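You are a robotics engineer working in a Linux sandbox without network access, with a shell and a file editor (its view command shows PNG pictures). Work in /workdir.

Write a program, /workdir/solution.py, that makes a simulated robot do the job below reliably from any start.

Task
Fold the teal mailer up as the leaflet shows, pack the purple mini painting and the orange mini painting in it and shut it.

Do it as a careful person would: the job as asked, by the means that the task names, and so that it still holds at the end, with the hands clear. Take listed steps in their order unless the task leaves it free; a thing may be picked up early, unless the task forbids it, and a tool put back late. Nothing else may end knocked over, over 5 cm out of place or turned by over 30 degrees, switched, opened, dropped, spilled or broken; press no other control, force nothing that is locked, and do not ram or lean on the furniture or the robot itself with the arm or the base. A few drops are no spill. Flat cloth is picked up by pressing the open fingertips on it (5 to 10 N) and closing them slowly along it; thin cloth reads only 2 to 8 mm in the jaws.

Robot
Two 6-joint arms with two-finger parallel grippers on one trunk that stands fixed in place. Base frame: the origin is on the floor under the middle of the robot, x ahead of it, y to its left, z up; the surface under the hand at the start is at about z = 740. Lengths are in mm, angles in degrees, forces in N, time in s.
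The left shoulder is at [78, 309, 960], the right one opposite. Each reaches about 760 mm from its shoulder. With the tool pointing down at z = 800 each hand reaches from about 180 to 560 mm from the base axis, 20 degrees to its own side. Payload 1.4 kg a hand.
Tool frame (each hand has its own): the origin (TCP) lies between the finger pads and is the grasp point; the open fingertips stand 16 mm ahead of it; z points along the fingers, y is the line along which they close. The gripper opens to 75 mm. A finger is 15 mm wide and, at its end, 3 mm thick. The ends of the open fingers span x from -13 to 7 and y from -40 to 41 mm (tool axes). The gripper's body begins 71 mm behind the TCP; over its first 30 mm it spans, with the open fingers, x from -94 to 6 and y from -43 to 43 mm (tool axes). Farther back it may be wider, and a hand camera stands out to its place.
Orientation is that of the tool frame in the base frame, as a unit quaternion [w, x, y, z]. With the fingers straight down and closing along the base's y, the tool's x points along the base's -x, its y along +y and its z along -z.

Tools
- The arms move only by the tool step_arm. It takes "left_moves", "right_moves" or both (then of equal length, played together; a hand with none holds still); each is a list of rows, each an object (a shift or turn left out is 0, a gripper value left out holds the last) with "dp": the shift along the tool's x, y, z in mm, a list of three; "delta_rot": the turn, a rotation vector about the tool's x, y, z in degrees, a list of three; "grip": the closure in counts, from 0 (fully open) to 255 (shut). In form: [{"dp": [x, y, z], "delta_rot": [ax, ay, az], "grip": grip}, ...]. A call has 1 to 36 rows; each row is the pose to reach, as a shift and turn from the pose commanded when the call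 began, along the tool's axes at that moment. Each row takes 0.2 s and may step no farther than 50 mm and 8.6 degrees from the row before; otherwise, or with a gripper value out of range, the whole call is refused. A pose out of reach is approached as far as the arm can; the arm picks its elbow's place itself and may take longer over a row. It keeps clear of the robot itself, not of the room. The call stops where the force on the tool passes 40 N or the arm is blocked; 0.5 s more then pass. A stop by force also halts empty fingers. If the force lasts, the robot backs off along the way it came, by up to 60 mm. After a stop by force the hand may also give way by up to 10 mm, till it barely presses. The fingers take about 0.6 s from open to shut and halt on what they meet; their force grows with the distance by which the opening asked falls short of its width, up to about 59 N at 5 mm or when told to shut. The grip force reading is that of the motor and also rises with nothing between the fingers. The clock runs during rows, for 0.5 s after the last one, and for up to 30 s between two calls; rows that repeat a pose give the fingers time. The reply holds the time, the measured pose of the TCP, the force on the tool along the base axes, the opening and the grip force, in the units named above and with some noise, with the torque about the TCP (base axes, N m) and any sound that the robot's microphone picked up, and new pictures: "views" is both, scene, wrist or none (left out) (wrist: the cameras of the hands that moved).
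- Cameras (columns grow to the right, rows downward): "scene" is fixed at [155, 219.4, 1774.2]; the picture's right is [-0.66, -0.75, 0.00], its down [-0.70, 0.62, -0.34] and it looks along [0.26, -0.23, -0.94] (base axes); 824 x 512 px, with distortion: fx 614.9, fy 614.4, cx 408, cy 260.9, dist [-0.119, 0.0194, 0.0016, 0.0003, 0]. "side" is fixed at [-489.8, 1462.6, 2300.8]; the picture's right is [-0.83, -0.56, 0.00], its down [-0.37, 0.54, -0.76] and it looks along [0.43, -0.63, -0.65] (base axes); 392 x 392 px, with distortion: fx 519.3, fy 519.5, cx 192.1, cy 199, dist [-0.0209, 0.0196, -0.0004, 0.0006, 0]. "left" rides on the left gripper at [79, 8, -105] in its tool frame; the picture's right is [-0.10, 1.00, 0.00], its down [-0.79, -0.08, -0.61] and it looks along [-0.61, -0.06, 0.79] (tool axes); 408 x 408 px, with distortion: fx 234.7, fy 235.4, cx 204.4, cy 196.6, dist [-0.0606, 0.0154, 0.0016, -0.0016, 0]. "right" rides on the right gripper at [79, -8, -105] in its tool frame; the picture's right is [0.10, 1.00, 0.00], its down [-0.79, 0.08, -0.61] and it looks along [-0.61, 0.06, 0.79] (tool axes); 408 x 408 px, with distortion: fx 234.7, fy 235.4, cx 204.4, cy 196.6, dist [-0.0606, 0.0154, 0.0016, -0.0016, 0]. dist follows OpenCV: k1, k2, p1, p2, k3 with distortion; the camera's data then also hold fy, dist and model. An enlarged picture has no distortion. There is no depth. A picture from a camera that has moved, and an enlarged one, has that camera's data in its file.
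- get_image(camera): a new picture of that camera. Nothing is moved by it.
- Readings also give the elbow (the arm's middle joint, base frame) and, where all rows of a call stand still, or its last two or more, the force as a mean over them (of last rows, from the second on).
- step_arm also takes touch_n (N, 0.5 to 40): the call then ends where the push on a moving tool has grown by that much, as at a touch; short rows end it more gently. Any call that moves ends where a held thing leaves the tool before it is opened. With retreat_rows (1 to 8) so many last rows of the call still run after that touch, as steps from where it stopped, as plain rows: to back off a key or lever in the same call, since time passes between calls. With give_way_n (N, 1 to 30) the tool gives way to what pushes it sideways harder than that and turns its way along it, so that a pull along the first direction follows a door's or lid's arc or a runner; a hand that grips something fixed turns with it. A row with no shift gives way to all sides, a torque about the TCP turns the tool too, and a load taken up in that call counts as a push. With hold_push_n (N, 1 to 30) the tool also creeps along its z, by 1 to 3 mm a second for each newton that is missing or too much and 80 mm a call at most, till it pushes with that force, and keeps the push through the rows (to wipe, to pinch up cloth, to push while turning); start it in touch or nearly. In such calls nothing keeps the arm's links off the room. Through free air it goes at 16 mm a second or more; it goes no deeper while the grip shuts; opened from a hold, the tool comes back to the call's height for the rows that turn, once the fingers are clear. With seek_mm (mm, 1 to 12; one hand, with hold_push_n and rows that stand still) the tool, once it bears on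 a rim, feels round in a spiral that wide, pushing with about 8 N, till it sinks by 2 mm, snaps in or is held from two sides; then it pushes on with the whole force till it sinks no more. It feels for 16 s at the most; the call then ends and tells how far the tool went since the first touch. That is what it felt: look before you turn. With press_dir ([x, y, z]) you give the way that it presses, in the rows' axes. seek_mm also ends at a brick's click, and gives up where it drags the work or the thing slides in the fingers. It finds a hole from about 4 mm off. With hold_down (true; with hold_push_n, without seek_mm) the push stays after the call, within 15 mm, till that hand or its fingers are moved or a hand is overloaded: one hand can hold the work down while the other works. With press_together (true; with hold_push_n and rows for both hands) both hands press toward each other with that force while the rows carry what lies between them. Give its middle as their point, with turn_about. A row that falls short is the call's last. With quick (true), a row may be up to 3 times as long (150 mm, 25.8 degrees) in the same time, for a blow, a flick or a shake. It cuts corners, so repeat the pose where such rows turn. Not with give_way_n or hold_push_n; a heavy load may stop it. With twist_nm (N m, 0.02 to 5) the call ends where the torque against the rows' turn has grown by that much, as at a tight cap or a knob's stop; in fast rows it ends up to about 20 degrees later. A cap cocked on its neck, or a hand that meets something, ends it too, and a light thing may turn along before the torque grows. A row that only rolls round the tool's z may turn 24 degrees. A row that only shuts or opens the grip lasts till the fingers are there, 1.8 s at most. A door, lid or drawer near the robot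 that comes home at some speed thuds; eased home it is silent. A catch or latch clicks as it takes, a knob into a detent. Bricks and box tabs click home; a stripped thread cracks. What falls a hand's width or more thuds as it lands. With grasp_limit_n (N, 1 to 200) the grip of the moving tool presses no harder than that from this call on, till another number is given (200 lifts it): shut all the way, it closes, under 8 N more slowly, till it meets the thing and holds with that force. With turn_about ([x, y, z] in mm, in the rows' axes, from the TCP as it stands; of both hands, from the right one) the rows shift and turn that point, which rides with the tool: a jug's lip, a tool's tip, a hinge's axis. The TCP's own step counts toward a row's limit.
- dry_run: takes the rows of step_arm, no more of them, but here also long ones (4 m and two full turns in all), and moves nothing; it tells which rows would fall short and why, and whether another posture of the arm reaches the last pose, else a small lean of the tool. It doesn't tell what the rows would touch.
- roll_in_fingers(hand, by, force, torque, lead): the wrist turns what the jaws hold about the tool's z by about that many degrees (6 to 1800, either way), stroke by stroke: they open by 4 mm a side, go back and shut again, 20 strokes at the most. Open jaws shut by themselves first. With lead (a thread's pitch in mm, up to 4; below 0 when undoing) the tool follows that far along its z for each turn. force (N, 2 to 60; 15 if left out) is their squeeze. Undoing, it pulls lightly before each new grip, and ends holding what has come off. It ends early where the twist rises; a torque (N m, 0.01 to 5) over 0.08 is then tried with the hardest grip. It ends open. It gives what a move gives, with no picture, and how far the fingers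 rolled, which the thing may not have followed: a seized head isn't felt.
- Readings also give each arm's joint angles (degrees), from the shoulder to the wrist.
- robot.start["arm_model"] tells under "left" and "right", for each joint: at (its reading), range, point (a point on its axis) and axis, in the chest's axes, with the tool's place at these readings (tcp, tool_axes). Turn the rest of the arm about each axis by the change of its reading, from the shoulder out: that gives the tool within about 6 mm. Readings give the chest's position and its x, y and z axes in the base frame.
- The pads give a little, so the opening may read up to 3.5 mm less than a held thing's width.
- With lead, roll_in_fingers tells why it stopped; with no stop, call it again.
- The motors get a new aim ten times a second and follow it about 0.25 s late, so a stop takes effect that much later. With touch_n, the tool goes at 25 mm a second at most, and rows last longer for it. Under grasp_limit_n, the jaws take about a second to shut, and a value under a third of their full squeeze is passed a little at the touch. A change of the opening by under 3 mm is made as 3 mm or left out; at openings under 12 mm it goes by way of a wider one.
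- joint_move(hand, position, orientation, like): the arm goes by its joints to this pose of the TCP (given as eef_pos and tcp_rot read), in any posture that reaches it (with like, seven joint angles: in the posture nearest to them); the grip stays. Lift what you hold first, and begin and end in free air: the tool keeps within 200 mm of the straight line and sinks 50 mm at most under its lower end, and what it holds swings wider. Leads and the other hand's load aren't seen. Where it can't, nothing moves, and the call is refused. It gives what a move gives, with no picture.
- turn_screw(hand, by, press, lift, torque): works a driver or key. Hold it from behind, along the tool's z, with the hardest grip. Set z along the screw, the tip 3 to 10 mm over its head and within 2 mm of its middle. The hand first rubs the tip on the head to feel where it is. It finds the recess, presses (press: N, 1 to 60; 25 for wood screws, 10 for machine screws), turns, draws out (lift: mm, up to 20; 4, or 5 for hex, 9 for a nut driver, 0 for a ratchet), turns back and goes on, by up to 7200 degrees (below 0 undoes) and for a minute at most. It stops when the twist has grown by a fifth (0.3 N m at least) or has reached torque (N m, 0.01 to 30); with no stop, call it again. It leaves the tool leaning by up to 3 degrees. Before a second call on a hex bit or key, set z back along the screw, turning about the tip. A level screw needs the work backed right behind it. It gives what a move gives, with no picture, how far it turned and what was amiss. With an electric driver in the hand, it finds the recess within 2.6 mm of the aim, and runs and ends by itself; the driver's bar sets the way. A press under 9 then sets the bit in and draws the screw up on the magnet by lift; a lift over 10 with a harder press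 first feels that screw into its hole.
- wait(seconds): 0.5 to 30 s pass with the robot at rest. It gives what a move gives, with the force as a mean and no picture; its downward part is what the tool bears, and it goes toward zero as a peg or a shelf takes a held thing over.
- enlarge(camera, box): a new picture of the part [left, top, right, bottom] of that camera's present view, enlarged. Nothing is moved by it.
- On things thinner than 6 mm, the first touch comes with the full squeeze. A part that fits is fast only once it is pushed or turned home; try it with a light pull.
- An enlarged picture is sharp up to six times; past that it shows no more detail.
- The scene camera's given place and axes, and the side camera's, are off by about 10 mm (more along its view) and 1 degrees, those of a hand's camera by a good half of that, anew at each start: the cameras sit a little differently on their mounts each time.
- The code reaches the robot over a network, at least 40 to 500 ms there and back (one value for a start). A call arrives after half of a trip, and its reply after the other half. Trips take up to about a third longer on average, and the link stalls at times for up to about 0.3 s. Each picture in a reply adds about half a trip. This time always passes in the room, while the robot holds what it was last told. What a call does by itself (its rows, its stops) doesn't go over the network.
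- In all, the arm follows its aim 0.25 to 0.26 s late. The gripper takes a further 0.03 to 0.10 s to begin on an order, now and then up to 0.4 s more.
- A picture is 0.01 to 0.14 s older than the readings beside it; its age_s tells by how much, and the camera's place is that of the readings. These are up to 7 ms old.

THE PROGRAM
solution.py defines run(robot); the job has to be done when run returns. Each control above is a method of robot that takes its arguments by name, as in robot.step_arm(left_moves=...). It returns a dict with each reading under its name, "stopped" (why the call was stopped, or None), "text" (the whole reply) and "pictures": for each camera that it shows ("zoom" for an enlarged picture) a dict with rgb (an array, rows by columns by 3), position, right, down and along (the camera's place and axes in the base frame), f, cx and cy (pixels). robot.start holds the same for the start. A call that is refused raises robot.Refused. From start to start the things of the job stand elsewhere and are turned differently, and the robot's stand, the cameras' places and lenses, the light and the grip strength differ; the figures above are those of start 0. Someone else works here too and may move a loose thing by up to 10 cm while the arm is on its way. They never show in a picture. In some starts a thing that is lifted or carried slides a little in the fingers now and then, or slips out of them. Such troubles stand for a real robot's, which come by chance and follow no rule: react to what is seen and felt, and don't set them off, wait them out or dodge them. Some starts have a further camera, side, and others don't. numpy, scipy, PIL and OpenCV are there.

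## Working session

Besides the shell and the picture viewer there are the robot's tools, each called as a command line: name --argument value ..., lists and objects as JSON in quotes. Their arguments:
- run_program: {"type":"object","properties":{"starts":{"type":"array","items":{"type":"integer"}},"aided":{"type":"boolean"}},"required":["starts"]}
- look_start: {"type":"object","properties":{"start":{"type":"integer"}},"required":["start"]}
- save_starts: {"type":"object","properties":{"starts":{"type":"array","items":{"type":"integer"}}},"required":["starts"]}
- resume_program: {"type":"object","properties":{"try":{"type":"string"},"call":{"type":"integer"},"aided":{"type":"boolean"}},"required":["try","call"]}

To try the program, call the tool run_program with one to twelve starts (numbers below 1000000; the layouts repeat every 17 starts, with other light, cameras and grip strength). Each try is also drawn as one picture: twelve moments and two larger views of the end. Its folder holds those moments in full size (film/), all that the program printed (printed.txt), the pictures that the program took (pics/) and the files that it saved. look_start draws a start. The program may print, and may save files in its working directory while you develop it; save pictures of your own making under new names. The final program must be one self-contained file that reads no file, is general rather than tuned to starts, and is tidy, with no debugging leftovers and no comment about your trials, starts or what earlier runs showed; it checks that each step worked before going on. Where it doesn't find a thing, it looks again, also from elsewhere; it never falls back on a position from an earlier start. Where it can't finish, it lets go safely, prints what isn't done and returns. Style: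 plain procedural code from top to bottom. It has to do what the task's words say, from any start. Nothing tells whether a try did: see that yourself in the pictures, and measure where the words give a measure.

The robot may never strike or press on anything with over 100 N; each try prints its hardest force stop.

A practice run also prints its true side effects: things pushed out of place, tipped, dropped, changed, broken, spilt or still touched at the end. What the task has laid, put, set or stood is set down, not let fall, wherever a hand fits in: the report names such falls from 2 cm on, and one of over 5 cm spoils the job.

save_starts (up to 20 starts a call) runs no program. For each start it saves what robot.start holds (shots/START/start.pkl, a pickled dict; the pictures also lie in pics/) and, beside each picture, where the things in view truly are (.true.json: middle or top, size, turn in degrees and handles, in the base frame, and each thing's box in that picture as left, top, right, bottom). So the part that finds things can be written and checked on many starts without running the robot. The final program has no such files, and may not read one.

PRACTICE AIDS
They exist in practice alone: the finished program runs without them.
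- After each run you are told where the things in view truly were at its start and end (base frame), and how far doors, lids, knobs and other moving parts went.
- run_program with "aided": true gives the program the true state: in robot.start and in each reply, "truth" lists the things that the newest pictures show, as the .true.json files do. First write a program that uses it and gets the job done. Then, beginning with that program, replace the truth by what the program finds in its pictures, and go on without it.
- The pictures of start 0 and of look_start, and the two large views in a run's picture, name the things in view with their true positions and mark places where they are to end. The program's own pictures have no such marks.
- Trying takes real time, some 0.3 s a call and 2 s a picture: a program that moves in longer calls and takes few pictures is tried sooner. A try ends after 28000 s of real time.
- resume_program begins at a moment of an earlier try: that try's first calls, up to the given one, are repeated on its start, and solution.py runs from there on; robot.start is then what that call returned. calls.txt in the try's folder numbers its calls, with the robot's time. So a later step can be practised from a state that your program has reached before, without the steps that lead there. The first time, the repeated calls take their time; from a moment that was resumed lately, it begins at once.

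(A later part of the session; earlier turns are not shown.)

run_program --starts '[70,71,72,73,74,77,79,84]' --aided true

```text
start 70: the program ran to its end; ended at 1609 s after 877 calls; force stops 0; side effects: none; picture: runs/101_start70/film.png
truly, at the start (base frame, mm): teal mailer middle [400.0, 217.0, 741.0], turned -26.0 degrees; purple mini painting middle [333.0, -202.0, 749.0], turned -55.0 degrees; teal mailer inside top [402.0, 220.0, 743.0], turned -26.0 degrees; orange mini painting middle [576.0, -34.0, 749.0], turned 76.0 degrees; teal mailer left outer wall middle [292.0, 269.0, 741.0], turned to -0.0 degrees (shut 90.0, open 0.0); teal mailer left wall top middle [261.0, 284.0, 741.0], turned to -0.0 degrees (shut 90.0, open 0.0); teal mailer left front ear middle [264.0, 187.0, 741.0], turned to -0.0 degrees (shut 90.0, open 0.0); teal mailer left inner wall middle [230.0, 299.0, 741.0], turned to -0.0 degrees (shut 90.0, open 0.0); teal mailer left back ear middle [339.0, 343.0, 741.0], turned to 0.0 degrees (shut 90.0, open 0.0); teal mailer front wall middle [362.0, 138.0, 741.0], turned to 0.0 degrees (shut 90.0, open 0.0); teal mailer back wall middle [439.0, 296.0, 741.0], turned to -0.0 degrees (shut 90.0, open 0.0); teal mailer left lid wing middle [386.0, 418.0, 741.0], turned to 0.0 degrees (shut 90.0, open 0.0); teal mailer right outer wall middle [509.0, 165.0, 741.0], turned to -0.0 degrees (shut 90.0, open 0.0); teal mailer right front ear middle [462.0, 91.0, 741.0], turned to -0.0 degrees (shut 90.0, open 0.0); teal mailer lid middle [476.0, 374.0, 741.0], turned to -0.0 degrees (shut 90.0, open 0.0); teal mailer right back ear middle [537.0, 247.0, 741.0], turned to 0.0 degrees (shut 90.0, open 0.0)
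truly, at the end (base frame, mm): teal mailer middle [358.0, 25.0, 741.0], turned -89.0 degrees; purple mini painting middle [360.0, 21.0, 752.0], turned 91.0 degrees; teal mailer inside top [362.0, 25.0, 743.0], turned -89.0 degrees; orange mini painting middle [357.0, 25.0, 770.0], turned 90.0 degrees; teal mailer right wall top middle [359.0, -60.0, 805.0], turned to 85.1 degrees (shut 90.0, open 0.0); teal mailer right front ear middle [327.0, -61.0, 772.0], turned to 89.5 degrees (shut 90.0, open 0.0); teal mailer right outer wall middle [359.0, -64.0, 773.0], turned to 89.6 degrees (shut 90.0, open 0.0); teal mailer right inner wall middle [359.0, -57.0, 774.0], turned to 94.2 degrees (shut 90.0, open 0.0); teal mailer right lid wing middle [360.0, -50.0, 779.0], turned to 95.8 degrees (shut 90.0, open 0.0); teal mailer left wall top middle [357.0, 110.0, 804.0], turned to 92.8 degrees (shut 90.0, open 0.0); teal mailer right back ear middle [390.0, -60.0, 771.0], turned to 89.5 degrees (shut 90.0, open 0.0); teal mailer left front ear middle [325.0, 109.0, 772.0], turned to 89.5 degrees (shut 90.0, open 0.0); teal mailer left outer wall middle [357.0, 113.0, 773.0], turned to 89.6 degrees (shut 90.0, open 0.0); teal mailer left lid wing middle [358.0, 102.0, 779.0], turned to 90.2 degrees (shut 90.0, open 0.0); teal mailer left inner wall middle [357.0, 106.0, 773.0], turned to 86.5 degrees (shut 90.0, open 0.0); teal mailer left back ear middle [388.0, 110.0, 771.0], turned to 89.5 degrees (shut 90.0, open 0.0)
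truly, parts that move: teal mailer left outer wall turns from 90 (shut) to 0 (open) degrees: -0 at the start, -0.1 to 90.5 on the way, 89.6 at the end; teal mailer left wall top turns from 90 (shut) to 0 (open) degrees: -0 at the start, -0 to 99.3 on the way, 92.8 at the end; teal mailer left front ear turns from 90 (shut) to 0 (open) degrees: -0 at the start, -6.9 to 163 on the way, 89.5 at the end; teal mailer left inner wall turns from 90 (shut) to 0 (open) degrees: -0 at the start, -0 to 107.2 on the way, 86.5 at the end; teal mailer left back ear turns from 90 (shut) to 0 (open) degrees: 0 at the start, -4.7 to 158.1 on the way, 89.5 at the end; teal mailer front wall turns from 90 (shut) to 0 (open) degrees: 0 at the start, 0 to 138.3 on the way, 89.2 at the end; teal mailer back wall turns from 90 (shut) to 0 (open) degrees: -0 at the start, -0.2 to 125 on the way, 91.2 at the end; teal mailer left lid wing turns from 90 (shut) to 0 (open) degrees: 0 at the start, 0 to 155 on the way, 90.2 at the end
the mailer is folded, packed and shut

start 71: the program ran to its end; ended at 1604 s after 821 calls; force stops 0; side effects: none; picture: runs/101_start71/film.png
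truly, at the start (base frame, mm): teal mailer middle [306.0, 155.0, 741.0], turned -166.0 degrees; purple mini painting middle [208.0, -163.0, 749.0], turned -17.0 degrees; teal mailer inside top [307.0, 152.0, 743.0], turned -166.0 degrees; orange mini painting middle [463.0, -170.0, 749.0], turned 66.0 degrees; teal mailer tuck flap middle [370.0, -94.0, 741.0], turned to -0.0 degrees (shut 90.0, open 0.0); teal mailer right lid wing middle [252.0, -39.0, 741.0], turned to 0.0 degrees (shut 90.0, open 0.0); teal mailer lid middle [349.0, -14.0, 741.0], turned to -0.0 degrees (shut 90.0, open 0.0); teal mailer left lid wing middle [447.0, 11.0, 741.0], turned to 0.0 degrees (shut 90.0, open 0.0); teal mailer right back ear middle [221.0, 44.0, 741.0], turned to 0.0 degrees (shut 90.0, open 0.0); teal mailer back wall middle [328.0, 70.0, 741.0], turned to -0.0 degrees (shut 90.0, open 0.0); teal mailer front wall middle [284.0, 240.0, 741.0], turned to 0.0 degrees (shut 90.0, open 0.0); teal mailer right outer wall middle [190.0, 126.0, 741.0], turned to -0.0 degrees (shut 90.0, open 0.0); teal mailer left outer wall middle [422.0, 185.0, 741.0], turned to -0.0 degrees (shut 90.0, open 0.0); teal mailer right front ear middle [178.0, 212.0, 741.0], turned to -0.0 degrees (shut 90.0, open 0.0); teal mailer left front ear middle [391.0, 267.0, 741.0], turned to -0.0 degrees (shut 90.0, open 0.0); teal mailer left back ear middle [434.0, 99.0, 741.0], turned to 0.0 degrees (shut 90.0, open 0.0)
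truly, at the end (base frame, mm): teal mailer middle [372.0, 11.0, 741.0], turned -92.0 degrees; purple mini painting middle [372.0, 9.0, 752.0], turned 89.0 degrees; teal mailer inside top [376.0, 11.0, 743.0], turned -92.0 degrees; orange mini painting middle [371.0, 10.0, 770.0], turned 91.0 degrees; teal mailer right wall top middle [369.0, -74.0, 805.0], turned to 89.1 degrees (shut 90.0, open 0.0); teal mailer right front ear middle [337.0, -73.0, 772.0], turned to 89.5 degrees (shut 90.0, open 0.0); teal mailer right outer wall middle [369.0, -77.0, 773.0], turned to 89.6 degrees (shut 90.0, open 0.0); teal mailer right inner wall middle [369.0, -70.0, 774.0], turned to 90.2 degrees (shut 90.0, open 0.0); teal mailer right lid wing middle [370.0, -63.0, 779.0], turned to 95.8 degrees (shut 90.0, open 0.0); teal mailer left wall top middle [374.0, 96.0, 805.0], turned to 88.5 degrees (shut 90.0, open 0.0); teal mailer right back ear middle [400.0, -75.0, 771.0], turned to 89.5 degrees (shut 90.0, open 0.0); teal mailer left front ear middle [342.0, 97.0, 772.0], turned to 89.5 degrees (shut 90.0, open 0.0); teal mailer left outer wall middle [374.0, 100.0, 773.0], turned to 89.6 degrees (shut 90.0, open 0.0); teal mailer left inner wall middle [374.0, 93.0, 774.0], turned to 90.9 degrees (shut 90.0, open 0.0); teal mailer left lid wing middle [375.0, 87.0, 779.0], turned to 92.0 degrees (shut 90.0, open 0.0); teal mailer left back ear middle [405.0, 95.0, 771.0], turned to 89.5 degrees (shut 90.0, open 0.0)
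truly, parts that move: teal mailer tuck flap turns from 90 (shut) to 0 (open) degrees: -0 at the start, -1.4 to 119.3 on the way, 88.3 at the end; teal mailer right lid wing turns from 90 (shut) to 0 (open) degrees: 0 at the start, -14.8 to 165.8 on the way, 95.8 at the end; teal mailer lid turns from 90 (shut) to 0 (open) degrees: -0 at the start, -3.5 to 91.3 on the way, 91.3 at the end; teal mailer left lid wing turns from 90 (shut) to 0 (open) degrees: 0 at the start, 0 to 157.6 on the way, 92 at the end; teal mailer right back ear turns from 90 (shut) to 0 (open) degrees: 0 at the start, -4.4 to 146.5 on the way, 89.5 at the end; teal mailer back wall turns from 90 (shut) to 0 (open) degrees: -0 at the start, -0.2 to 125.1 on the way, 91.1 at the end; teal mailer front wall turns from 90 (shut) to 0 (open) degrees: 0 at the start, 0 to 138.7 on the way, 89.3 at the end; teal mailer right outer wall turns from 90 (shut) to 0 (open) degrees: -0 at the start, -6.6 to 91.1 on the way, 89.6 at the end
the mailer is folded, packed and shut

start 72: the program ran to its end; ended at 1730 s after 878 calls; force stops 0; side effects: none; picture: runs/101_start72/film.png
truly, at the start (base frame, mm): teal mailer middle [316.0, 67.0, 741.0], turned -66.0 degrees; purple mini painting middle [339.0, -314.0, 749.0], turned -49.0 degrees; teal mailer inside top [320.0, 69.0, 743.0], turned -66.0 degrees; orange mini painting middle [482.0, -229.0, 749.0], turned 84.0 degrees; teal mailer front wall middle [236.0, 32.0, 741.0], turned to 0.0 degrees (shut 90.0, open 0.0); teal mailer right front ear middle [281.0, -68.0, 741.0], turned to -0.0 degrees (shut 90.0, open 0.0); teal mailer right outer wall middle [364.0, -43.0, 741.0], turned to -0.0 degrees (shut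 90.0, open 0.0); teal mailer left front ear middle [192.0, 133.0, 741.0], turned to -0.0 degrees (shut 90.0, open 0.0); teal mailer back wall middle [397.0, 103.0, 741.0], turned to -0.0 degrees (shut 90.0, open 0.0); teal mailer left outer wall middle [268.0, 177.0, 741.0], turned to -0.0 degrees (shut 90.0, open 0.0); teal mailer right wall top middle [378.0, -75.0, 741.0], turned to 0.0 degrees (shut 90.0, open 0.0); teal mailer right back ear middle [439.0, 1.0, 741.0], turned to 0.0 degrees (shut 90.0, open 0.0); teal mailer left wall top middle [254.0, 209.0, 741.0], turned to 0.0 degrees (shut 90.0, open 0.0); teal mailer left back ear middle [351.0, 203.0, 741.0], turned to 0.0 degrees (shut 90.0, open 0.0); teal mailer right inner wall middle [392.0, -106.0, 741.0], turned to 0.0 degrees (shut 90.0, open 0.0); teal mailer left inner wall middle [240.0, 241.0, 741.0], turned to 0.0 degrees (shut 90.0, open 0.0)
truly, at the end (base frame, mm): teal mailer middle [372.0, 23.0, 741.0], turned -89.0 degrees; purple mini painting middle [369.0, 22.0, 752.0], turned 91.0 degrees; teal mailer inside top [376.0, 23.0, 743.0], turned -89.0 degrees; orange mini painting middle [365.0, 22.0, 770.0], turned 92.0 degrees; teal mailer right wall top middle [374.0, -62.0, 805.0], turned to 89.5 degrees (shut 90.0, open 0.0); teal mailer right front ear middle [342.0, -63.0, 772.0], turned to 89.5 degrees (shut 90.0, open 0.0); teal mailer right outer wall middle [374.0, -66.0, 773.0], turned to 89.6 degrees (shut 90.0, open 0.0); teal mailer right inner wall middle [374.0, -59.0, 774.0], turned to 89.8 degrees (shut 90.0, open 0.0); teal mailer right lid wing middle [375.0, -51.0, 779.0], turned to 98.1 degrees (shut 90.0, open 0.0); teal mailer left wall top middle [370.0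, 108.0, 804.0], turned to 91.4 degrees (shut 90.0, open 0.0); teal mailer right back ear middle [405.0, -62.0, 771.0], turned to 89.5 degrees (shut 90.0, open 0.0); teal mailer left front ear middle [338.0, 107.0, 772.0], turned to 89.5 degrees (shut 90.0, open 0.0); teal mailer left outer wall middle [370.0, 111.0, 773.0], turned to 89.6 degrees (shut 90.0, open 0.0); teal mailer left inner wall middle [370.0, 104.0, 773.0], turned to 87.9 degrees (shut 90.0, open 0.0); teal mailer left lid wing middle [371.0, 99.0, 779.0], turned to 90.8 degrees (shut 90.0, open 0.0); teal mailer left back ear middle [401.0, 109.0, 771.0], turned to 89.5 degrees (shut 90.0, open 0.0)
truly, parts that move: teal mailer front wall turns from 90 (shut) to 0 (open) degrees: 0 at the start, 0 to 140.1 on the way, 89.3 at the end; teal mailer right front ear turns from 90 (shut) to 0 (open) degrees: -0 at the start, -10.8 to 156 on the way, 89.5 at the end; teal mailer right outer wall turns from 90 (shut) to 0 (open) degrees: -0 at the start, -5.3 to 91.5 on the way, 89.6 at the end; teal mailer left front ear turns from 90 (shut) to 0 (open) degrees: -0 at the start, -10.8 to 163.7 on the way, 89.5 at the end; teal mailer back wall turns from 90 (shut) to 0 (open) degrees: -0 at the start, -0.4 to 123.2 on the way, 91 at the end; teal mailer left outer wall turns from 90 (shut) to 0 (open) degrees: -0 at the start, -0.1 to 90.5 on the way, 89.6 at the end; teal mailer right wall top turns from 90 (shut) to 0 (open) degrees: 0 at the start, 0 to 97.8 on the way, 89.5 at the end; teal mailer right back ear turns from 90 (shut) to 0 (open) degrees: 0 at the start, -4.8 to 149.9 on the way, 89.5 at the end
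the mailer is folded, packed and shut

start 73: the program ran to its end; ended at 1502 s after 814 calls; force stops 0; side effects: none; picture: runs/101_start73/film.png
truly, at the start (base frame, mm): teal mailer middle [280.0, 42.0, 741.0], turned -84.0 degrees; purple mini painting middle [244.0, -334.0, 749.0], turned 78.0 degrees; teal mailer inside top [284.0, 42.0, 743.0], turned -84.0 degrees; orange mini painting middle [521.0, -201.0, 749.0], turned 18.0 degrees; teal mailer right inner wall middle [301.0, -146.0, 741.0], turned to 0.0 degrees (shut 90.0, open 0.0); teal mailer right wall top middle [297.0, -112.0, 741.0], turned to 0.0 degrees (shut 90.0, open 0.0); teal mailer right outer wall middle [293.0, -78.0, 741.0], turned to -0.0 degrees (shut 90.0, open 0.0); teal mailer left inner wall middle [260.0, 230.0, 741.0], turned to 0.0 degrees (shut 90.0, open 0.0); teal mailer right back ear middle [378.0, -58.0, 741.0], turned to 0.0 degrees (shut 90.0, open 0.0); teal mailer right front ear middle [206.0, -77.0, 741.0], turned to -0.0 degrees (shut 90.0, open 0.0); teal mailer left wall top middle [264.0, 196.0, 741.0], turned to 0.0 degrees (shut 90.0, open 0.0); teal mailer left back ear middle [355.0, 160.0, 741.0], turned to 0.0 degrees (shut 90.0, open 0.0); teal mailer left lid wing middle [443.0, 160.0, 741.0], turned to 0.0 degrees (shut 90.0, open 0.0); teal mailer right lid wing middle [465.0, -39.0, 741.0], turned to 0.0 degrees (shut 90.0, open 0.0); teal mailer left outer wall middle [267.0, 161.0, 741.0], turned to -0.0 degrees (shut 90.0, open 0.0); teal mailer back wall middle [368.0, 51.0, 741.0], turned to -0.0 degrees (shut 90.0, open 0.0)
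truly, at the end (base frame, mm): teal mailer middle [365.0, 17.0, 741.0], turned -89.0 degrees; purple mini painting middle [363.0, 10.0, 752.0], turned 92.0 degrees; teal mailer inside top [369.0, 17.0, 743.0], turned -89.0 degrees; orange mini painting middle [363.0, 13.0, 770.0], turned 92.0 degrees; teal mailer right wall top middle [367.0, -68.0, 804.0], turned to 93.5 degrees (shut 90.0, open 0.0); teal mailer left wall top middle [363.0, 102.0, 804.0], turned to 93.0 degrees (shut 90.0, open 0.0); teal mailer right front ear middle [335.0, -69.0, 772.0], turned to 89.5 degrees (shut 90.0, open 0.0); teal mailer right outer wall middle [367.0, -72.0, 773.0], turned to 89.6 degrees (shut 90.0, open 0.0); teal mailer right inner wall middle [367.0, -64.0, 773.0], turned to 85.9 degrees (shut 90.0, open 0.0); teal mailer right lid wing middle [368.0, -59.0, 779.0], turned to 93.1 degrees (shut 90.0, open 0.0); teal mailer left front ear middle [331.0, 101.0, 772.0], turned to 89.5 degrees (shut 90.0, open 0.0); teal mailer left outer wall middle [363.0, 105.0, 773.0], turned to 89.6 degrees (shut 90.0, open 0.0); teal mailer right back ear middle [398.0, -67.0, 771.0], turned to 89.5 degrees (shut 90.0, open 0.0); teal mailer left inner wall middle [363.0, 98.0, 773.0], turned to 86.3 degrees (shut 90.0, open 0.0); teal mailer left lid wing middle [364.0, 93.0, 779.0], turned to 91.6 degrees (shut 90.0, open 0.0); teal mailer left back ear middle [393.0, 103.0, 771.0], turned to 89.5 degrees (shut 90.0, open 0.0)
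truly, parts that move: teal mailer right inner wall turns from 90 (shut) to 0 (open) degrees: 0 at the start, 0 to 108.3 on the way, 85.9 at the end; teal mailer right wall top turns from 90 (shut) to 0 (open) degrees: 0 at the start, -0.1 to 98.1 on the way, 93.5 at the end; teal mailer right outer wall turns from 90 (shut) to 0 (open) degrees: -0 at the start, -7.4 to 90.9 on the way, 89.6 at the end; teal mailer left inner wall turns from 90 (shut) to 0 (open) degrees: 0 at the start, 0 to 106.6 on the way, 86.3 at the end; teal mailer right back ear turns from 90 (shut) to 0 (open) degrees: 0 at the start, -6.1 to 144 on the way, 89.5 at the end; teal mailer right front ear turns from 90 (shut) to 0 (open) degrees: -0 at the start, -9.8 to 150.9 on the way, 89.5 at the end; teal mailer left wall top turns from 90 (shut) to 0 (open) degrees: 0 at the start, 0 to 99.1 on the way, 93 at the end; teal mailer left back ear turns from 90 (shut) to 0 (open) degrees: 0 at the start, -5.9 to 159.1 on the way, 89.5 at the end
the mailer is folded, packed and shut

start 74: the program ran to its end; ended at 1626 s after 919 calls; force stops 0; side effects: none; picture: runs/101_start74/film.png
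truly, at the start (base frame, mm): teal mailer middle [454.0, 139.0, 741.0], turned 49.0 degrees; purple mini painting middle [551.0, -137.0, 749.0], turned 64.0 degrees; teal mailer inside top [451.0, 141.0, 743.0], turned 49.0 degrees; orange mini painting middle [407.0, -123.0, 749.0], turned 76.0 degrees; teal mailer lid middle [323.0, 253.0, 741.0], turned to -0.0 degrees (shut 90.0, open 0.0); teal mailer back wall middle [388.0, 197.0, 741.0], turned to -0.0 degrees (shut 90.0, open 0.0); teal mailer left lid wing middle [257.0, 178.0, 741.0], turned to 0.0 degrees (shut 90.0, open 0.0); teal mailer left back ear middle [317.0, 113.0, 741.0], turned to 0.0 degrees (shut 90.0, open 0.0); teal mailer tuck flap middle [260.0, 308.0, 741.0], turned to -0.0 degrees (shut 90.0, open 0.0); teal mailer right lid wing middle [388.0, 329.0, 741.0], turned to 0.0 degrees (shut 90.0, open 0.0); teal mailer right back ear middle [461.0, 279.0, 741.0], turned to 0.0 degrees (shut 90.0, open 0.0); teal mailer left outer wall middle [375.0, 48.0, 741.0], turned to -0.0 degrees (shut 90.0, open 0.0); teal mailer left wall top middle [352.0, 22.0, 741.0], turned to 0.0 degrees (shut 90.0, open 0.0); teal mailer right outer wall middle [533.0, 229.0, 741.0], turned to -0.0 degrees (shut 90.0, open 0.0); teal mailer left inner wall middle [330.0, -4.0, 741.0], turned to 0.0 degrees (shut 90.0, open 0.0); teal mailer right wall top middle [556.0, 255.0, 741.0], turned to 0.0 degrees (shut 90.0, open 0.0)
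truly, at the end (base frame, mm): teal mailer middle [380.0, 20.0, 741.0], turned -89.0 degrees; purple mini painting middle [374.0, 19.0, 752.0], turned 91.0 degrees; teal mailer inside top [384.0, 20.0, 743.0], turned -89.0 degrees; orange mini painting middle [377.0, 21.0, 770.0], turned 90.0 degrees; teal mailer right wall top middle [381.0, -65.0, 804.0], turned to 93.3 degrees (shut 90.0, open 0.0); teal mailer right front ear middle [349.0, -65.0, 772.0], turned to 89.5 degrees (shut 90.0, open 0.0); teal mailer right outer wall middle [381.0, -68.0, 773.0], turned to 89.6 degrees (shut 90.0, open 0.0); teal mailer right inner wall middle [381.0, -61.0, 773.0], turned to 86.1 degrees (shut 90.0, open 0.0); teal mailer left wall top middle [379.0, 105.0, 804.0], turned to 92.3 degrees (shut 90.0, open 0.0); teal mailer right lid wing middle [382.0, -53.0, 779.0], turned to 100.4 degrees (shut 90.0, open 0.0); teal mailer right back ear middle [412.0, -65.0, 771.0], turned to 89.5 degrees (shut 90.0, open 0.0); teal mailer left front ear middle [347.0, 105.0, 772.0], turned to 89.5 degrees (shut 90.0, open 0.0); teal mailer left outer wall middle [379.0, 109.0, 773.0], turned to 89.6 degrees (shut 90.0, open 0.0); teal mailer left inner wall middle [379.0, 101.0, 773.0], turned to 87.1 degrees (shut 90.0, open 0.0); teal mailer left lid wing middle [380.0, 96.0, 779.0], turned to 91.8 degrees (shut 90.0, open 0.0); teal mailer left back ear middle [410.0, 106.0, 771.0], turned to 89.5 degrees (shut 90.0, open 0.0)
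truly, parts that move: teal mailer lid turns from 90 (shut) to 0 (open) degrees: -0 at the start, -3.8 to 91.4 on the way, 91.3 at the end; teal mailer back wall turns from 90 (shut) to 0 (open) degrees: -0 at the start, -0.4 to 122.9 on the way, 91.1 at the end; teal mailer left lid wing turns from 90 (shut) to 0 (open) degrees: 0 at the start, 0 to 157.5 on the way, 91.8 at the end; teal mailer left back ear turns from 90 (shut) to 0 (open) degrees: 0 at the start, -4.7 to 161.4 on the way, 89.5 at the end; teal mailer tuck flap turns from 90 (shut) to 0 (open) degrees: -0 at the start, -0 to 115.3 on the way, 88.2 at the end; teal mailer right lid wing turns from 90 (shut) to 0 (open) degrees: 0 at the start, -17.2 to 172 on the way, 100.4 at the end; teal mailer right back ear turns from 90 (shut) to 0 (open) degrees: 0 at the start, -4.5 to 156.4 on the way, 89.5 at the end; teal mailer left outer wall turns from 90 (shut) to 0 (open) degrees: -0 at the start, -0.5 to 90.5 on the way, 89.6 at the end
trying again, as a move was refused: row 2 steps farther than a row can; nothing moved
the mailer is folded, packed and shut

start 77: the program ran to its end; ended at 1663 s after 832 calls; force stops 0; side effects: none; picture: runs/101_start77/film.png
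truly, at the start (base frame, mm): teal mailer middle [358.0, 193.0, 741.0], turned -69.0 degrees; purple mini painting middle [413.0, -178.0, 749.0], turned -68.0 degrees; teal mailer inside top [362.0, 195.0, 743.0], turned -69.0 degrees; orange mini painting middle [555.0, -48.0, 749.0], turned -26.0 degrees; teal mailer right front ear middle [316.0, 60.0, 741.0], turned to -0.0 degrees (shut 90.0, open 0.0); teal mailer front wall middle [276.0, 162.0, 741.0], turned to 0.0 degrees (shut 90.0, open 0.0); teal mailer left front ear middle [238.0, 265.0, 741.0], turned to -0.0 degrees (shut 90.0, open 0.0); teal mailer right inner wall middle [425.0, 16.0, 741.0], turned to 0.0 degrees (shut 90.0, open 0.0); teal mailer right wall top middle [413.0, 48.0, 741.0], turned to 0.0 degrees (shut 90.0, open 0.0); teal mailer right outer wall middle [401.0, 81.0, 741.0], turned to -0.0 degrees (shut 90.0, open 0.0); teal mailer left outer wall middle [316.0, 305.0, 741.0], turned to -0.0 degrees (shut 90.0, open 0.0); teal mailer back wall middle [441.0, 224.0, 741.0], turned to -0.0 degrees (shut 90.0, open 0.0); teal mailer left wall top middle [304.0, 338.0, 741.0], turned to 0.0 degrees (shut 90.0, open 0.0); teal mailer left back ear middle [401.0, 327.0, 741.0], turned to 0.0 degrees (shut 90.0, open 0.0); teal mailer right back ear middle [478.0, 121.0, 741.0], turned to 0.0 degrees (shut 90.0, open 0.0); teal mailer left inner wall middle [292.0, 370.0, 741.0], turned to 0.0 degrees (shut 90.0, open 0.0)
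truly, at the end (base frame, mm): teal mailer middle [361.0, 19.0, 741.0], turned -90.0 degrees; purple mini painting middle [361.0, 19.0, 752.0], turned 91.0 degrees; teal mailer inside top [365.0, 19.0, 743.0], turned -90.0 degrees; orange mini painting middle [360.0, 18.0, 770.0], turned 92.0 degrees; teal mailer right wall top middle [361.0, -66.0, 804.0], turned to 92.8 degrees (shut 90.0, open 0.0); teal mailer right front ear middle [329.0, -66.0, 772.0], turned to 89.5 degrees (shut 90.0, open 0.0); teal mailer right outer wall middle [361.0, -69.0, 773.0], turned to 89.6 degrees (shut 90.0, open 0.0); teal mailer right inner wall middle [361.0, -62.0, 773.0], turned to 86.6 degrees (shut 90.0, open 0.0); teal mailer right lid wing middle [362.0, -56.0, 779.0], turned to 94.8 degrees (shut 90.0, open 0.0); teal mailer left wall top middle [361.0, 105.0, 805.0], turned to 89.2 degrees (shut 90.0, open 0.0); teal mailer right back ear middle [391.0, -66.0, 771.0], turned to 89.5 degrees (shut 90.0, open 0.0); teal mailer left front ear middle [329.0, 105.0, 772.0], turned to 89.5 degrees (shut 90.0, open 0.0); teal mailer left outer wall middle [361.0, 108.0, 773.0], turned to 89.6 degrees (shut 90.0, open 0.0); teal mailer left inner wall middle [361.0, 101.0, 774.0], turned to 90.2 degrees (shut 90.0, open 0.0); teal mailer left lid wing middle [362.0, 95.0, 779.0], turned to 93.6 degrees (shut 90.0, open 0.0); teal mailer left back ear middle [392.0, 105.0, 771.0], turned to 89.5 degrees (shut 90.0, open 0.0)
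truly, parts that move: teal mailer right front ear turns from 90 (shut) to 0 (open) degrees: -0 at the start, -6 to 155.7 on the way, 89.5 at the end; teal mailer front wall turns from 90 (shut) to 0 (open) degrees: 0 at the start, 0 to 137.8 on the way, 89.3 at the end; teal mailer left front ear turns from 90 (shut) to 0 (open) degrees: -0 at the start, -6 to 165.7 on the way, 89.5 at the end; teal mailer right inner wall turns from 90 (shut) to 0 (open) degrees: 0 at the start, 0 to 106.4 on the way, 86.6 at the end; teal mailer right wall top turns from 90 (shut) to 0 (open) degrees: 0 at the start, 0 to 96.2 on the way, 92.8 at the end; teal mailer right outer wall turns from 90 (shut) to 0 (open) degrees: -0 at the start, -6.2 to 91.7 on the way, 89.6 at the end; teal mailer left outer wall turns from 90 (shut) to 0 (open) degrees: -0 at the start, -0.1 to 90.6 on the way, 89.6 at the end; teal mailer back wall turns from 90 (shut) to 0 (open) degrees: -0 at the start, -0.2 to 125.4 on the way, 91 at the end
the mailer is folded, packed and shut

start 79: the program ran to its end; ended at 1334 s after 770 calls; force stops 0; side effects: none; picture: runs/101_start79/film.png
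truly, at the start (base frame, mm): teal mailer middle [405.0, 61.0, 741.0], turned -70.0 degrees; purple mini painting middle [314.0, -186.0, 749.0], turned -115.0 degrees; teal mailer inside top [409.0, 62.0, 743.0], turned -70.0 degrees; orange mini painting middle [477.0, -279.0, 749.0], turned 2.0 degrees; teal mailer left front ear middle [285.0, 134.0, 741.0], turned to -0.0 degrees (shut 90.0, open 0.0); teal mailer front wall middle [323.0, 30.0, 741.0], turned to 0.0 degrees (shut 90.0, open 0.0); teal mailer left outer wall middle [363.0, 173.0, 741.0], turned to -0.0 degrees (shut 90.0, open 0.0); teal mailer left wall top middle [351.0, 206.0, 741.0], turned to 0.0 degrees (shut 90.0, open 0.0); teal mailer left inner wall middle [339.0, 238.0, 741.0], turned to 0.0 degrees (shut 90.0, open 0.0); teal mailer left back ear middle [448.0, 194.0, 741.0], turned to 0.0 degrees (shut 90.0, open 0.0); teal mailer back wall middle [488.0, 91.0, 741.0], turned to -0.0 degrees (shut 90.0, open 0.0); teal mailer right front ear middle [362.0, -72.0, 741.0], turned to -0.0 degrees (shut 90.0, open 0.0); teal mailer right outer wall middle [447.0, -52.0, 741.0], turned to -0.0 degrees (shut 90.0, open 0.0); teal mailer right wall top middle [459.0, -84.0, 741.0], turned to 0.0 degrees (shut 90.0, open 0.0); teal mailer right back ear middle [524.0, -12.0, 741.0], turned to 0.0 degrees (shut 90.0, open 0.0); teal mailer right inner wall middle [471.0, -117.0, 741.0], turned to 0.0 degrees (shut 90.0, open 0.0)
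truly, at the end (base frame, mm): teal mailer middle [360.0, 11.0, 741.0], turned -92.0 degrees; purple mini painting middle [362.0, 10.0, 752.0], turned -93.0 degrees; teal mailer inside top [364.0, 11.0, 743.0], turned -92.0 degrees; orange mini painting middle [356.0, 10.0, 770.0], turned 87.0 degrees; teal mailer right wall top middle [357.0, -74.0, 804.0], turned to 92.8 degrees (shut 90.0, open 0.0); teal mailer right front ear middle [326.0, -73.0, 772.0], turned to 89.5 degrees (shut 90.0, open 0.0); teal mailer right outer wall middle [357.0, -77.0, 773.0], turned to 89.6 degrees (shut 90.0, open 0.0); teal mailer right inner wall middle [358.0, -70.0, 773.0], turned to 86.5 degrees (shut 90.0, open 0.0); teal mailer right lid wing middle [359.0, -64.0, 779.0], turned to 95.5 degrees (shut 90.0, open 0.0); teal mailer right back ear middle [388.0, -75.0, 771.0], turned to 89.5 degrees (shut 90.0, open 0.0); teal mailer left wall top middle [362.0, 96.0, 804.0], turned to 92.7 degrees (shut 90.0, open 0.0); teal mailer left front ear middle [330.0, 97.0, 772.0], turned to 89.5 degrees (shut 90.0, open 0.0); teal mailer left outer wall middle [362.0, 100.0, 773.0], turned to 89.6 degrees (shut 90.0, open 0.0); teal mailer left lid wing middle [363.0, 88.0, 779.0], turned to 89.5 degrees (shut 90.0, open 0.0); teal mailer left inner wall middle [362.0, 93.0, 773.0], turned to 86.6 degrees (shut 90.0, open 0.0); teal mailer left back ear middle [393.0, 95.0, 771.0], turned to 89.5 degrees (shut 90.0, open 0.0)
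truly, parts that move: teal mailer left front ear turns from 90 (shut) to 0 (open) degrees: -0 at the start, -11.7 to 163.3 on the way, 89.5 at the end; teal mailer front wall turns from 90 (shut) to 0 (open) degrees: 0 at the start, 0 to 140.6 on the way, 89.4 at the end; teal mailer left outer wall turns from 90 (shut) to 0 (open) degrees: -0 at the start, -0.1 to 90.5 on the way, 89.6 at the end; teal mailer left wall top turns from 90 (shut) to 0 (open) degrees: 0 at the start, 0 to 98.3 on the way, 92.7 at the end; teal mailer left inner wall turns from 90 (shut) to 0 (open) degrees: 0 at the start, 0 to 106.5 on the way, 86.6 at the end; teal mailer left back ear turns from 90 (shut) to 0 (open) degrees: 0 at the start, -5.9 to 158 on the way, 89.5 at the end; teal mailer back wall turns from 90 (shut) to 0 (open) degrees: -0 at the start, -0.5 to 125 on the way, 91 at the end; teal mailer right front ear turns from 90 (shut) to 0 (open) degrees: -0 at the start, -11.7 to 159.8 on the way, 89.5 at the end
the mailer is folded, packed and shut

start 84: the program ran to its end; ended at 1643 s after 949 calls; force stops 0; side effects: none; picture: runs/101_start84/film.png
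truly, at the start (base frame, mm): teal mailer middle [494.0, 83.0, 741.0], turned 12.0 degrees; purple mini painting middle [361.0, -220.0, 749.0], turned 56.0 degrees; teal mailer inside top [493.0, 86.0, 743.0], turned 12.0 degrees; orange mini painting middle [617.0, -93.0, 749.0], turned 36.0 degrees; teal mailer left front ear middle [405.0, -25.0, 741.0], turned to -0.0 degrees (shut 90.0, open 0.0); teal mailer left inner wall middle [309.0, 43.0, 741.0], turned to 0.0 degrees (shut 90.0, open 0.0); teal mailer left wall top middle [343.0, 50.0, 741.0], turned to 0.0 degrees (shut 90.0, open 0.0); teal mailer front wall middle [513.0, -3.0, 741.0], turned to 0.0 degrees (shut 90.0, open 0.0); teal mailer left outer wall middle [377.0, 57.0, 741.0], turned to -0.0 degrees (shut 90.0, open 0.0); teal mailer tuck flap middle [440.0, 334.0, 741.0], turned to -0.0 degrees (shut 90.0, open 0.0); teal mailer left lid wing middle [359.0, 232.0, 741.0], turned to 0.0 degrees (shut 90.0, open 0.0); teal mailer lid middle [457.0, 253.0, 741.0], turned to -0.0 degrees (shut 90.0, open 0.0); teal mailer left back ear middle [368.0, 144.0, 741.0], turned to 0.0 degrees (shut 90.0, open 0.0); teal mailer right front ear middle [620.0, 21.0, 741.0], turned to -0.0 degrees (shut 90.0, open 0.0); teal mailer back wall middle [476.0, 169.0, 741.0], turned to -0.0 degrees (shut 90.0, open 0.0); teal mailer right lid wing middle [555.0, 275.0, 741.0], turned to 0.0 degrees (shut 90.0, open 0.0)
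truly, at the end (base frame, mm): teal mailer middle [359.0, 31.0, 741.0], turned -87.0 degrees; purple mini painting middle [358.0, 27.0, 752.0], turned 94.0 degrees; teal mailer inside top [363.0, 31.0, 743.0], turned -87.0 degrees; orange mini painting middle [358.0, 28.0, 770.0], turned 93.0 degrees; teal mailer right wall top middle [363.0, -54.0, 805.0], turned to 87.7 degrees (shut 90.0, open 0.0); teal mailer right front ear middle [332.0, -56.0, 772.0], turned to 89.5 degrees (shut 90.0, open 0.0); teal mailer right outer wall middle [364.0, -57.0, 773.0], turned to 89.6 degrees (shut 90.0, open 0.0); teal mailer left wall top middle [354.0, 116.0, 804.0], turned to 93.4 degrees (shut 90.0, open 0.0); teal mailer right inner wall middle [363.0, -50.0, 774.0], turned to 91.6 degrees (shut 90.0, open 0.0); teal mailer right lid wing middle [364.0, -44.0, 779.0], turned to 95.4 degrees (shut 90.0, open 0.0); teal mailer right back ear middle [394.0, -52.0, 771.0], turned to 89.5 degrees (shut 90.0, open 0.0); teal mailer left front ear middle [322.0, 114.0, 772.0], turned to 89.5 degrees (shut 90.0, open 0.0); teal mailer left outer wall middle [353.0, 119.0, 773.0], turned to 89.6 degrees (shut 90.0, open 0.0); teal mailer left lid wing middle [355.0, 108.0, 779.0], turned to 89.7 degrees (shut 90.0, open 0.0); teal mailer left inner wall middle [354.0, 112.0, 773.0], turned to 85.9 degrees (shut 90.0, open 0.0); teal mailer left back ear middle [384.0, 118.0, 771.0], turned to 89.5 degrees (shut 90.0, open 0.0)
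truly, parts that move: teal mailer left front ear turns from 90 (shut) to 0 (open) degrees: -0 at the start, -7.6 to 164.1 on the way, 89.5 at the end; teal mailer left inner wall turns from 90 (shut) to 0 (open) degrees: 0 at the start, 0 to 104 on the way, 85.9 at the end; teal mailer left wall top turns from 90 (shut) to 0 (open) degrees: 0 at the start, -0.1 to 98.5 on the way, 93.4 at the end; teal mailer front wall turns from 90 (shut) to 0 (open) degrees: 0 at the start, -0.1 to 138.6 on the way, 89.3 at the end; teal mailer left outer wall turns from 90 (shut) to 0 (open) degrees: -0 at the start, -0.1 to 90.5 on the way, 89.6 at the end; teal mailer tuck flap turns from 90 (shut) to 0 (open) degrees: -0 at the start, -0 to 123.5 on the way, 88.3 at the end; teal mailer left lid wing turns from 90 (shut) to 0 (open) degrees: 0 at the start, -0.1 to 154.9 on the way, 89.7 at the end; teal mailer lid turns from 90 (shut) to 0 (open) degrees: -0 at the start, -5.4 to 91.3 on the way, 91.3 at the end
trying again, as a move was cut short: out of reach
the mailer is folded, packed and shut
```

```bash
cd /workdir/runs; F='s/ (LBE|LFE|RBE|RFE|LIW|LOW|RIW|ROW|LWTp|RWTp)=[0-9]+//g;s/\[[0-9]*:F[^]]*\]/./g'; for s in 74 84; do echo "--- $s"; grep -B7 -A3 "trying" 101_start$s/log.txt | sed -E "$F" | cut -c1-250; done; for d in 101_*; do echo "$d: $(grep '== ck' $d/log.txt | awk '{printf "%d ", $4-p; p=$4}') | $(grep -c 'LACK' $d/log.txt) LACK $(grep -c FORCE $d/log.txt) FORCE | $(grep "see.*'lid'" $d/log.txt | tail -2 | sed 's/.*{//' | tr '\n' ' ') $(grep ' seen ' $d/log.txt | tail -1 | grep -o ' L=[0-9]*\| TF=[0-9]*' | tr -d '\n')"; done; grep -h "LACK\|FORCE" 101_*/log.txt | cut -c1-100 | sed -E "$F" | head -20
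```

```text
--- 74
  T1432 rest box [373.0, 19.0, 741.0] -90.0 0 BW=90 FW=90 RLW=100 TF=67
  see [365.9  21.2 -90.4] {'lid': 2, 'flap': 65, 'right wing': 104}
  T1446 seen box [374.0, 19.0, 741.0] -89.0 0 BW=90 FW=90 RLW=100 TF=67
== ck s13 821 t1446
===== folding the right wing and the flap in real 1706 cpu 60 
  see [367.3  19.4 -89. ] {'lid': 2, 'left wing': 1}
  T1455 seen box [374.0, 19.0, 741.0] -89.0 0 BW=90 FW=90 RLW=100 TF=67
trying again, as a move was refused: row 2 steps farther than a row can; nothing moved
  see [367.9  19.7 -88.7] {'lid': 2, 'left wing': 0}
  T1476 seen box [374.0, 19.0, 741.0] -89.0 0 BW=90 FW=90 RLW=100 TF=67
.............   t1516 l [-39.3  41.3 123.3] e[-2.3  2.4  2.3] o0.0/35.2
--- 84
  T390 held box [343.0, 56.0, 741.0] -84.0 0 BW=50
  T396 rest box [343.0, 55.0, 742.0] -83.0 0 BW=23
  see [349.8  45.9 -84.9] {'back': 24, 'right back ear': 18}
  T400 seen box [343.0, 55.0, 742.0] -83.0 0 BW=23
   t426 r [74.6 99.2  2.7] e[ 1.6  1.1 -2.6] o74.8/0.0
  T426 in box [343.0, 55.0, 741.0] -83.0 0 BW=23
.........  >> right hand out of reach, approached as far as the arm can: row 1 (row 1: the arm would meet the other arm; short by 6.0 mm and 2.0 degrees)
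trying again, as a move was cut short: out of reach
  see [340.7  42.2 -88.6] {'back': 32, 'right back ear': 17}
  T461 seen box [335.0, 51.0, 741.0] -87.0 0 BW=32
   t488 r [75.  98.  10.2] e[ 2.   0.8 -0.8] o74.8/0.1
101_start70: 47 19 18 134 78 101 41 44 46 77 61 37 26 60 34 53 1  | 0 LACK 0 FORCE | 'lid': 85} 'lid': 88}   L=91 TF=88
101_start71: 48 20 38 54 75 98 42 44 46 76 63 38 33 59 34 52 1  | 0 LACK 0 FORCE | 'lid': 93} 'lid': 89}   L=91 TF=88
101_start72: 47 18 18 139 70 99 42 44 44 77 66 40 29 62 33 49 1  | 0 LACK 0 FORCE | 'lid': 80} 'lid': 92}   L=91 TF=88
101_start73: 48 19 31 57 76 97 42 44 45 77 60 40 29 62 34 52 1  | 0 LACK 0 FORCE | 'lid': 94} 'lid': 87}   L=91 TF=88
101_start74: 48 25 19 156 77 97 40 44 45 78 62 40 29 61 47 49 1  | 0 LACK 0 FORCE | 'lid': 83} 'lid': 87}   L=91 TF=88
101_start77: 46 18 34 78 71 99 43 44 45 79 62 38 29 60 34 51 1  | 0 LACK 0 FORCE | 'lid': 85} 'lid': 93}   L=91 TF=88
101_start79: 48 20 18 26 79 98 42 44 45 76 62 40 28 58 34 51 1  | 0 LACK 0 FORCE | 'lid': 84} 'lid': 88}   L=91 TF=88
101_start84: 48 19 19 98 138 103 43 44 46 79 62 39 60 62 34 54 1  | 0 LACK 0 FORCE | 'lid': 86} 'lid': 88}   L=91 TF=88
```

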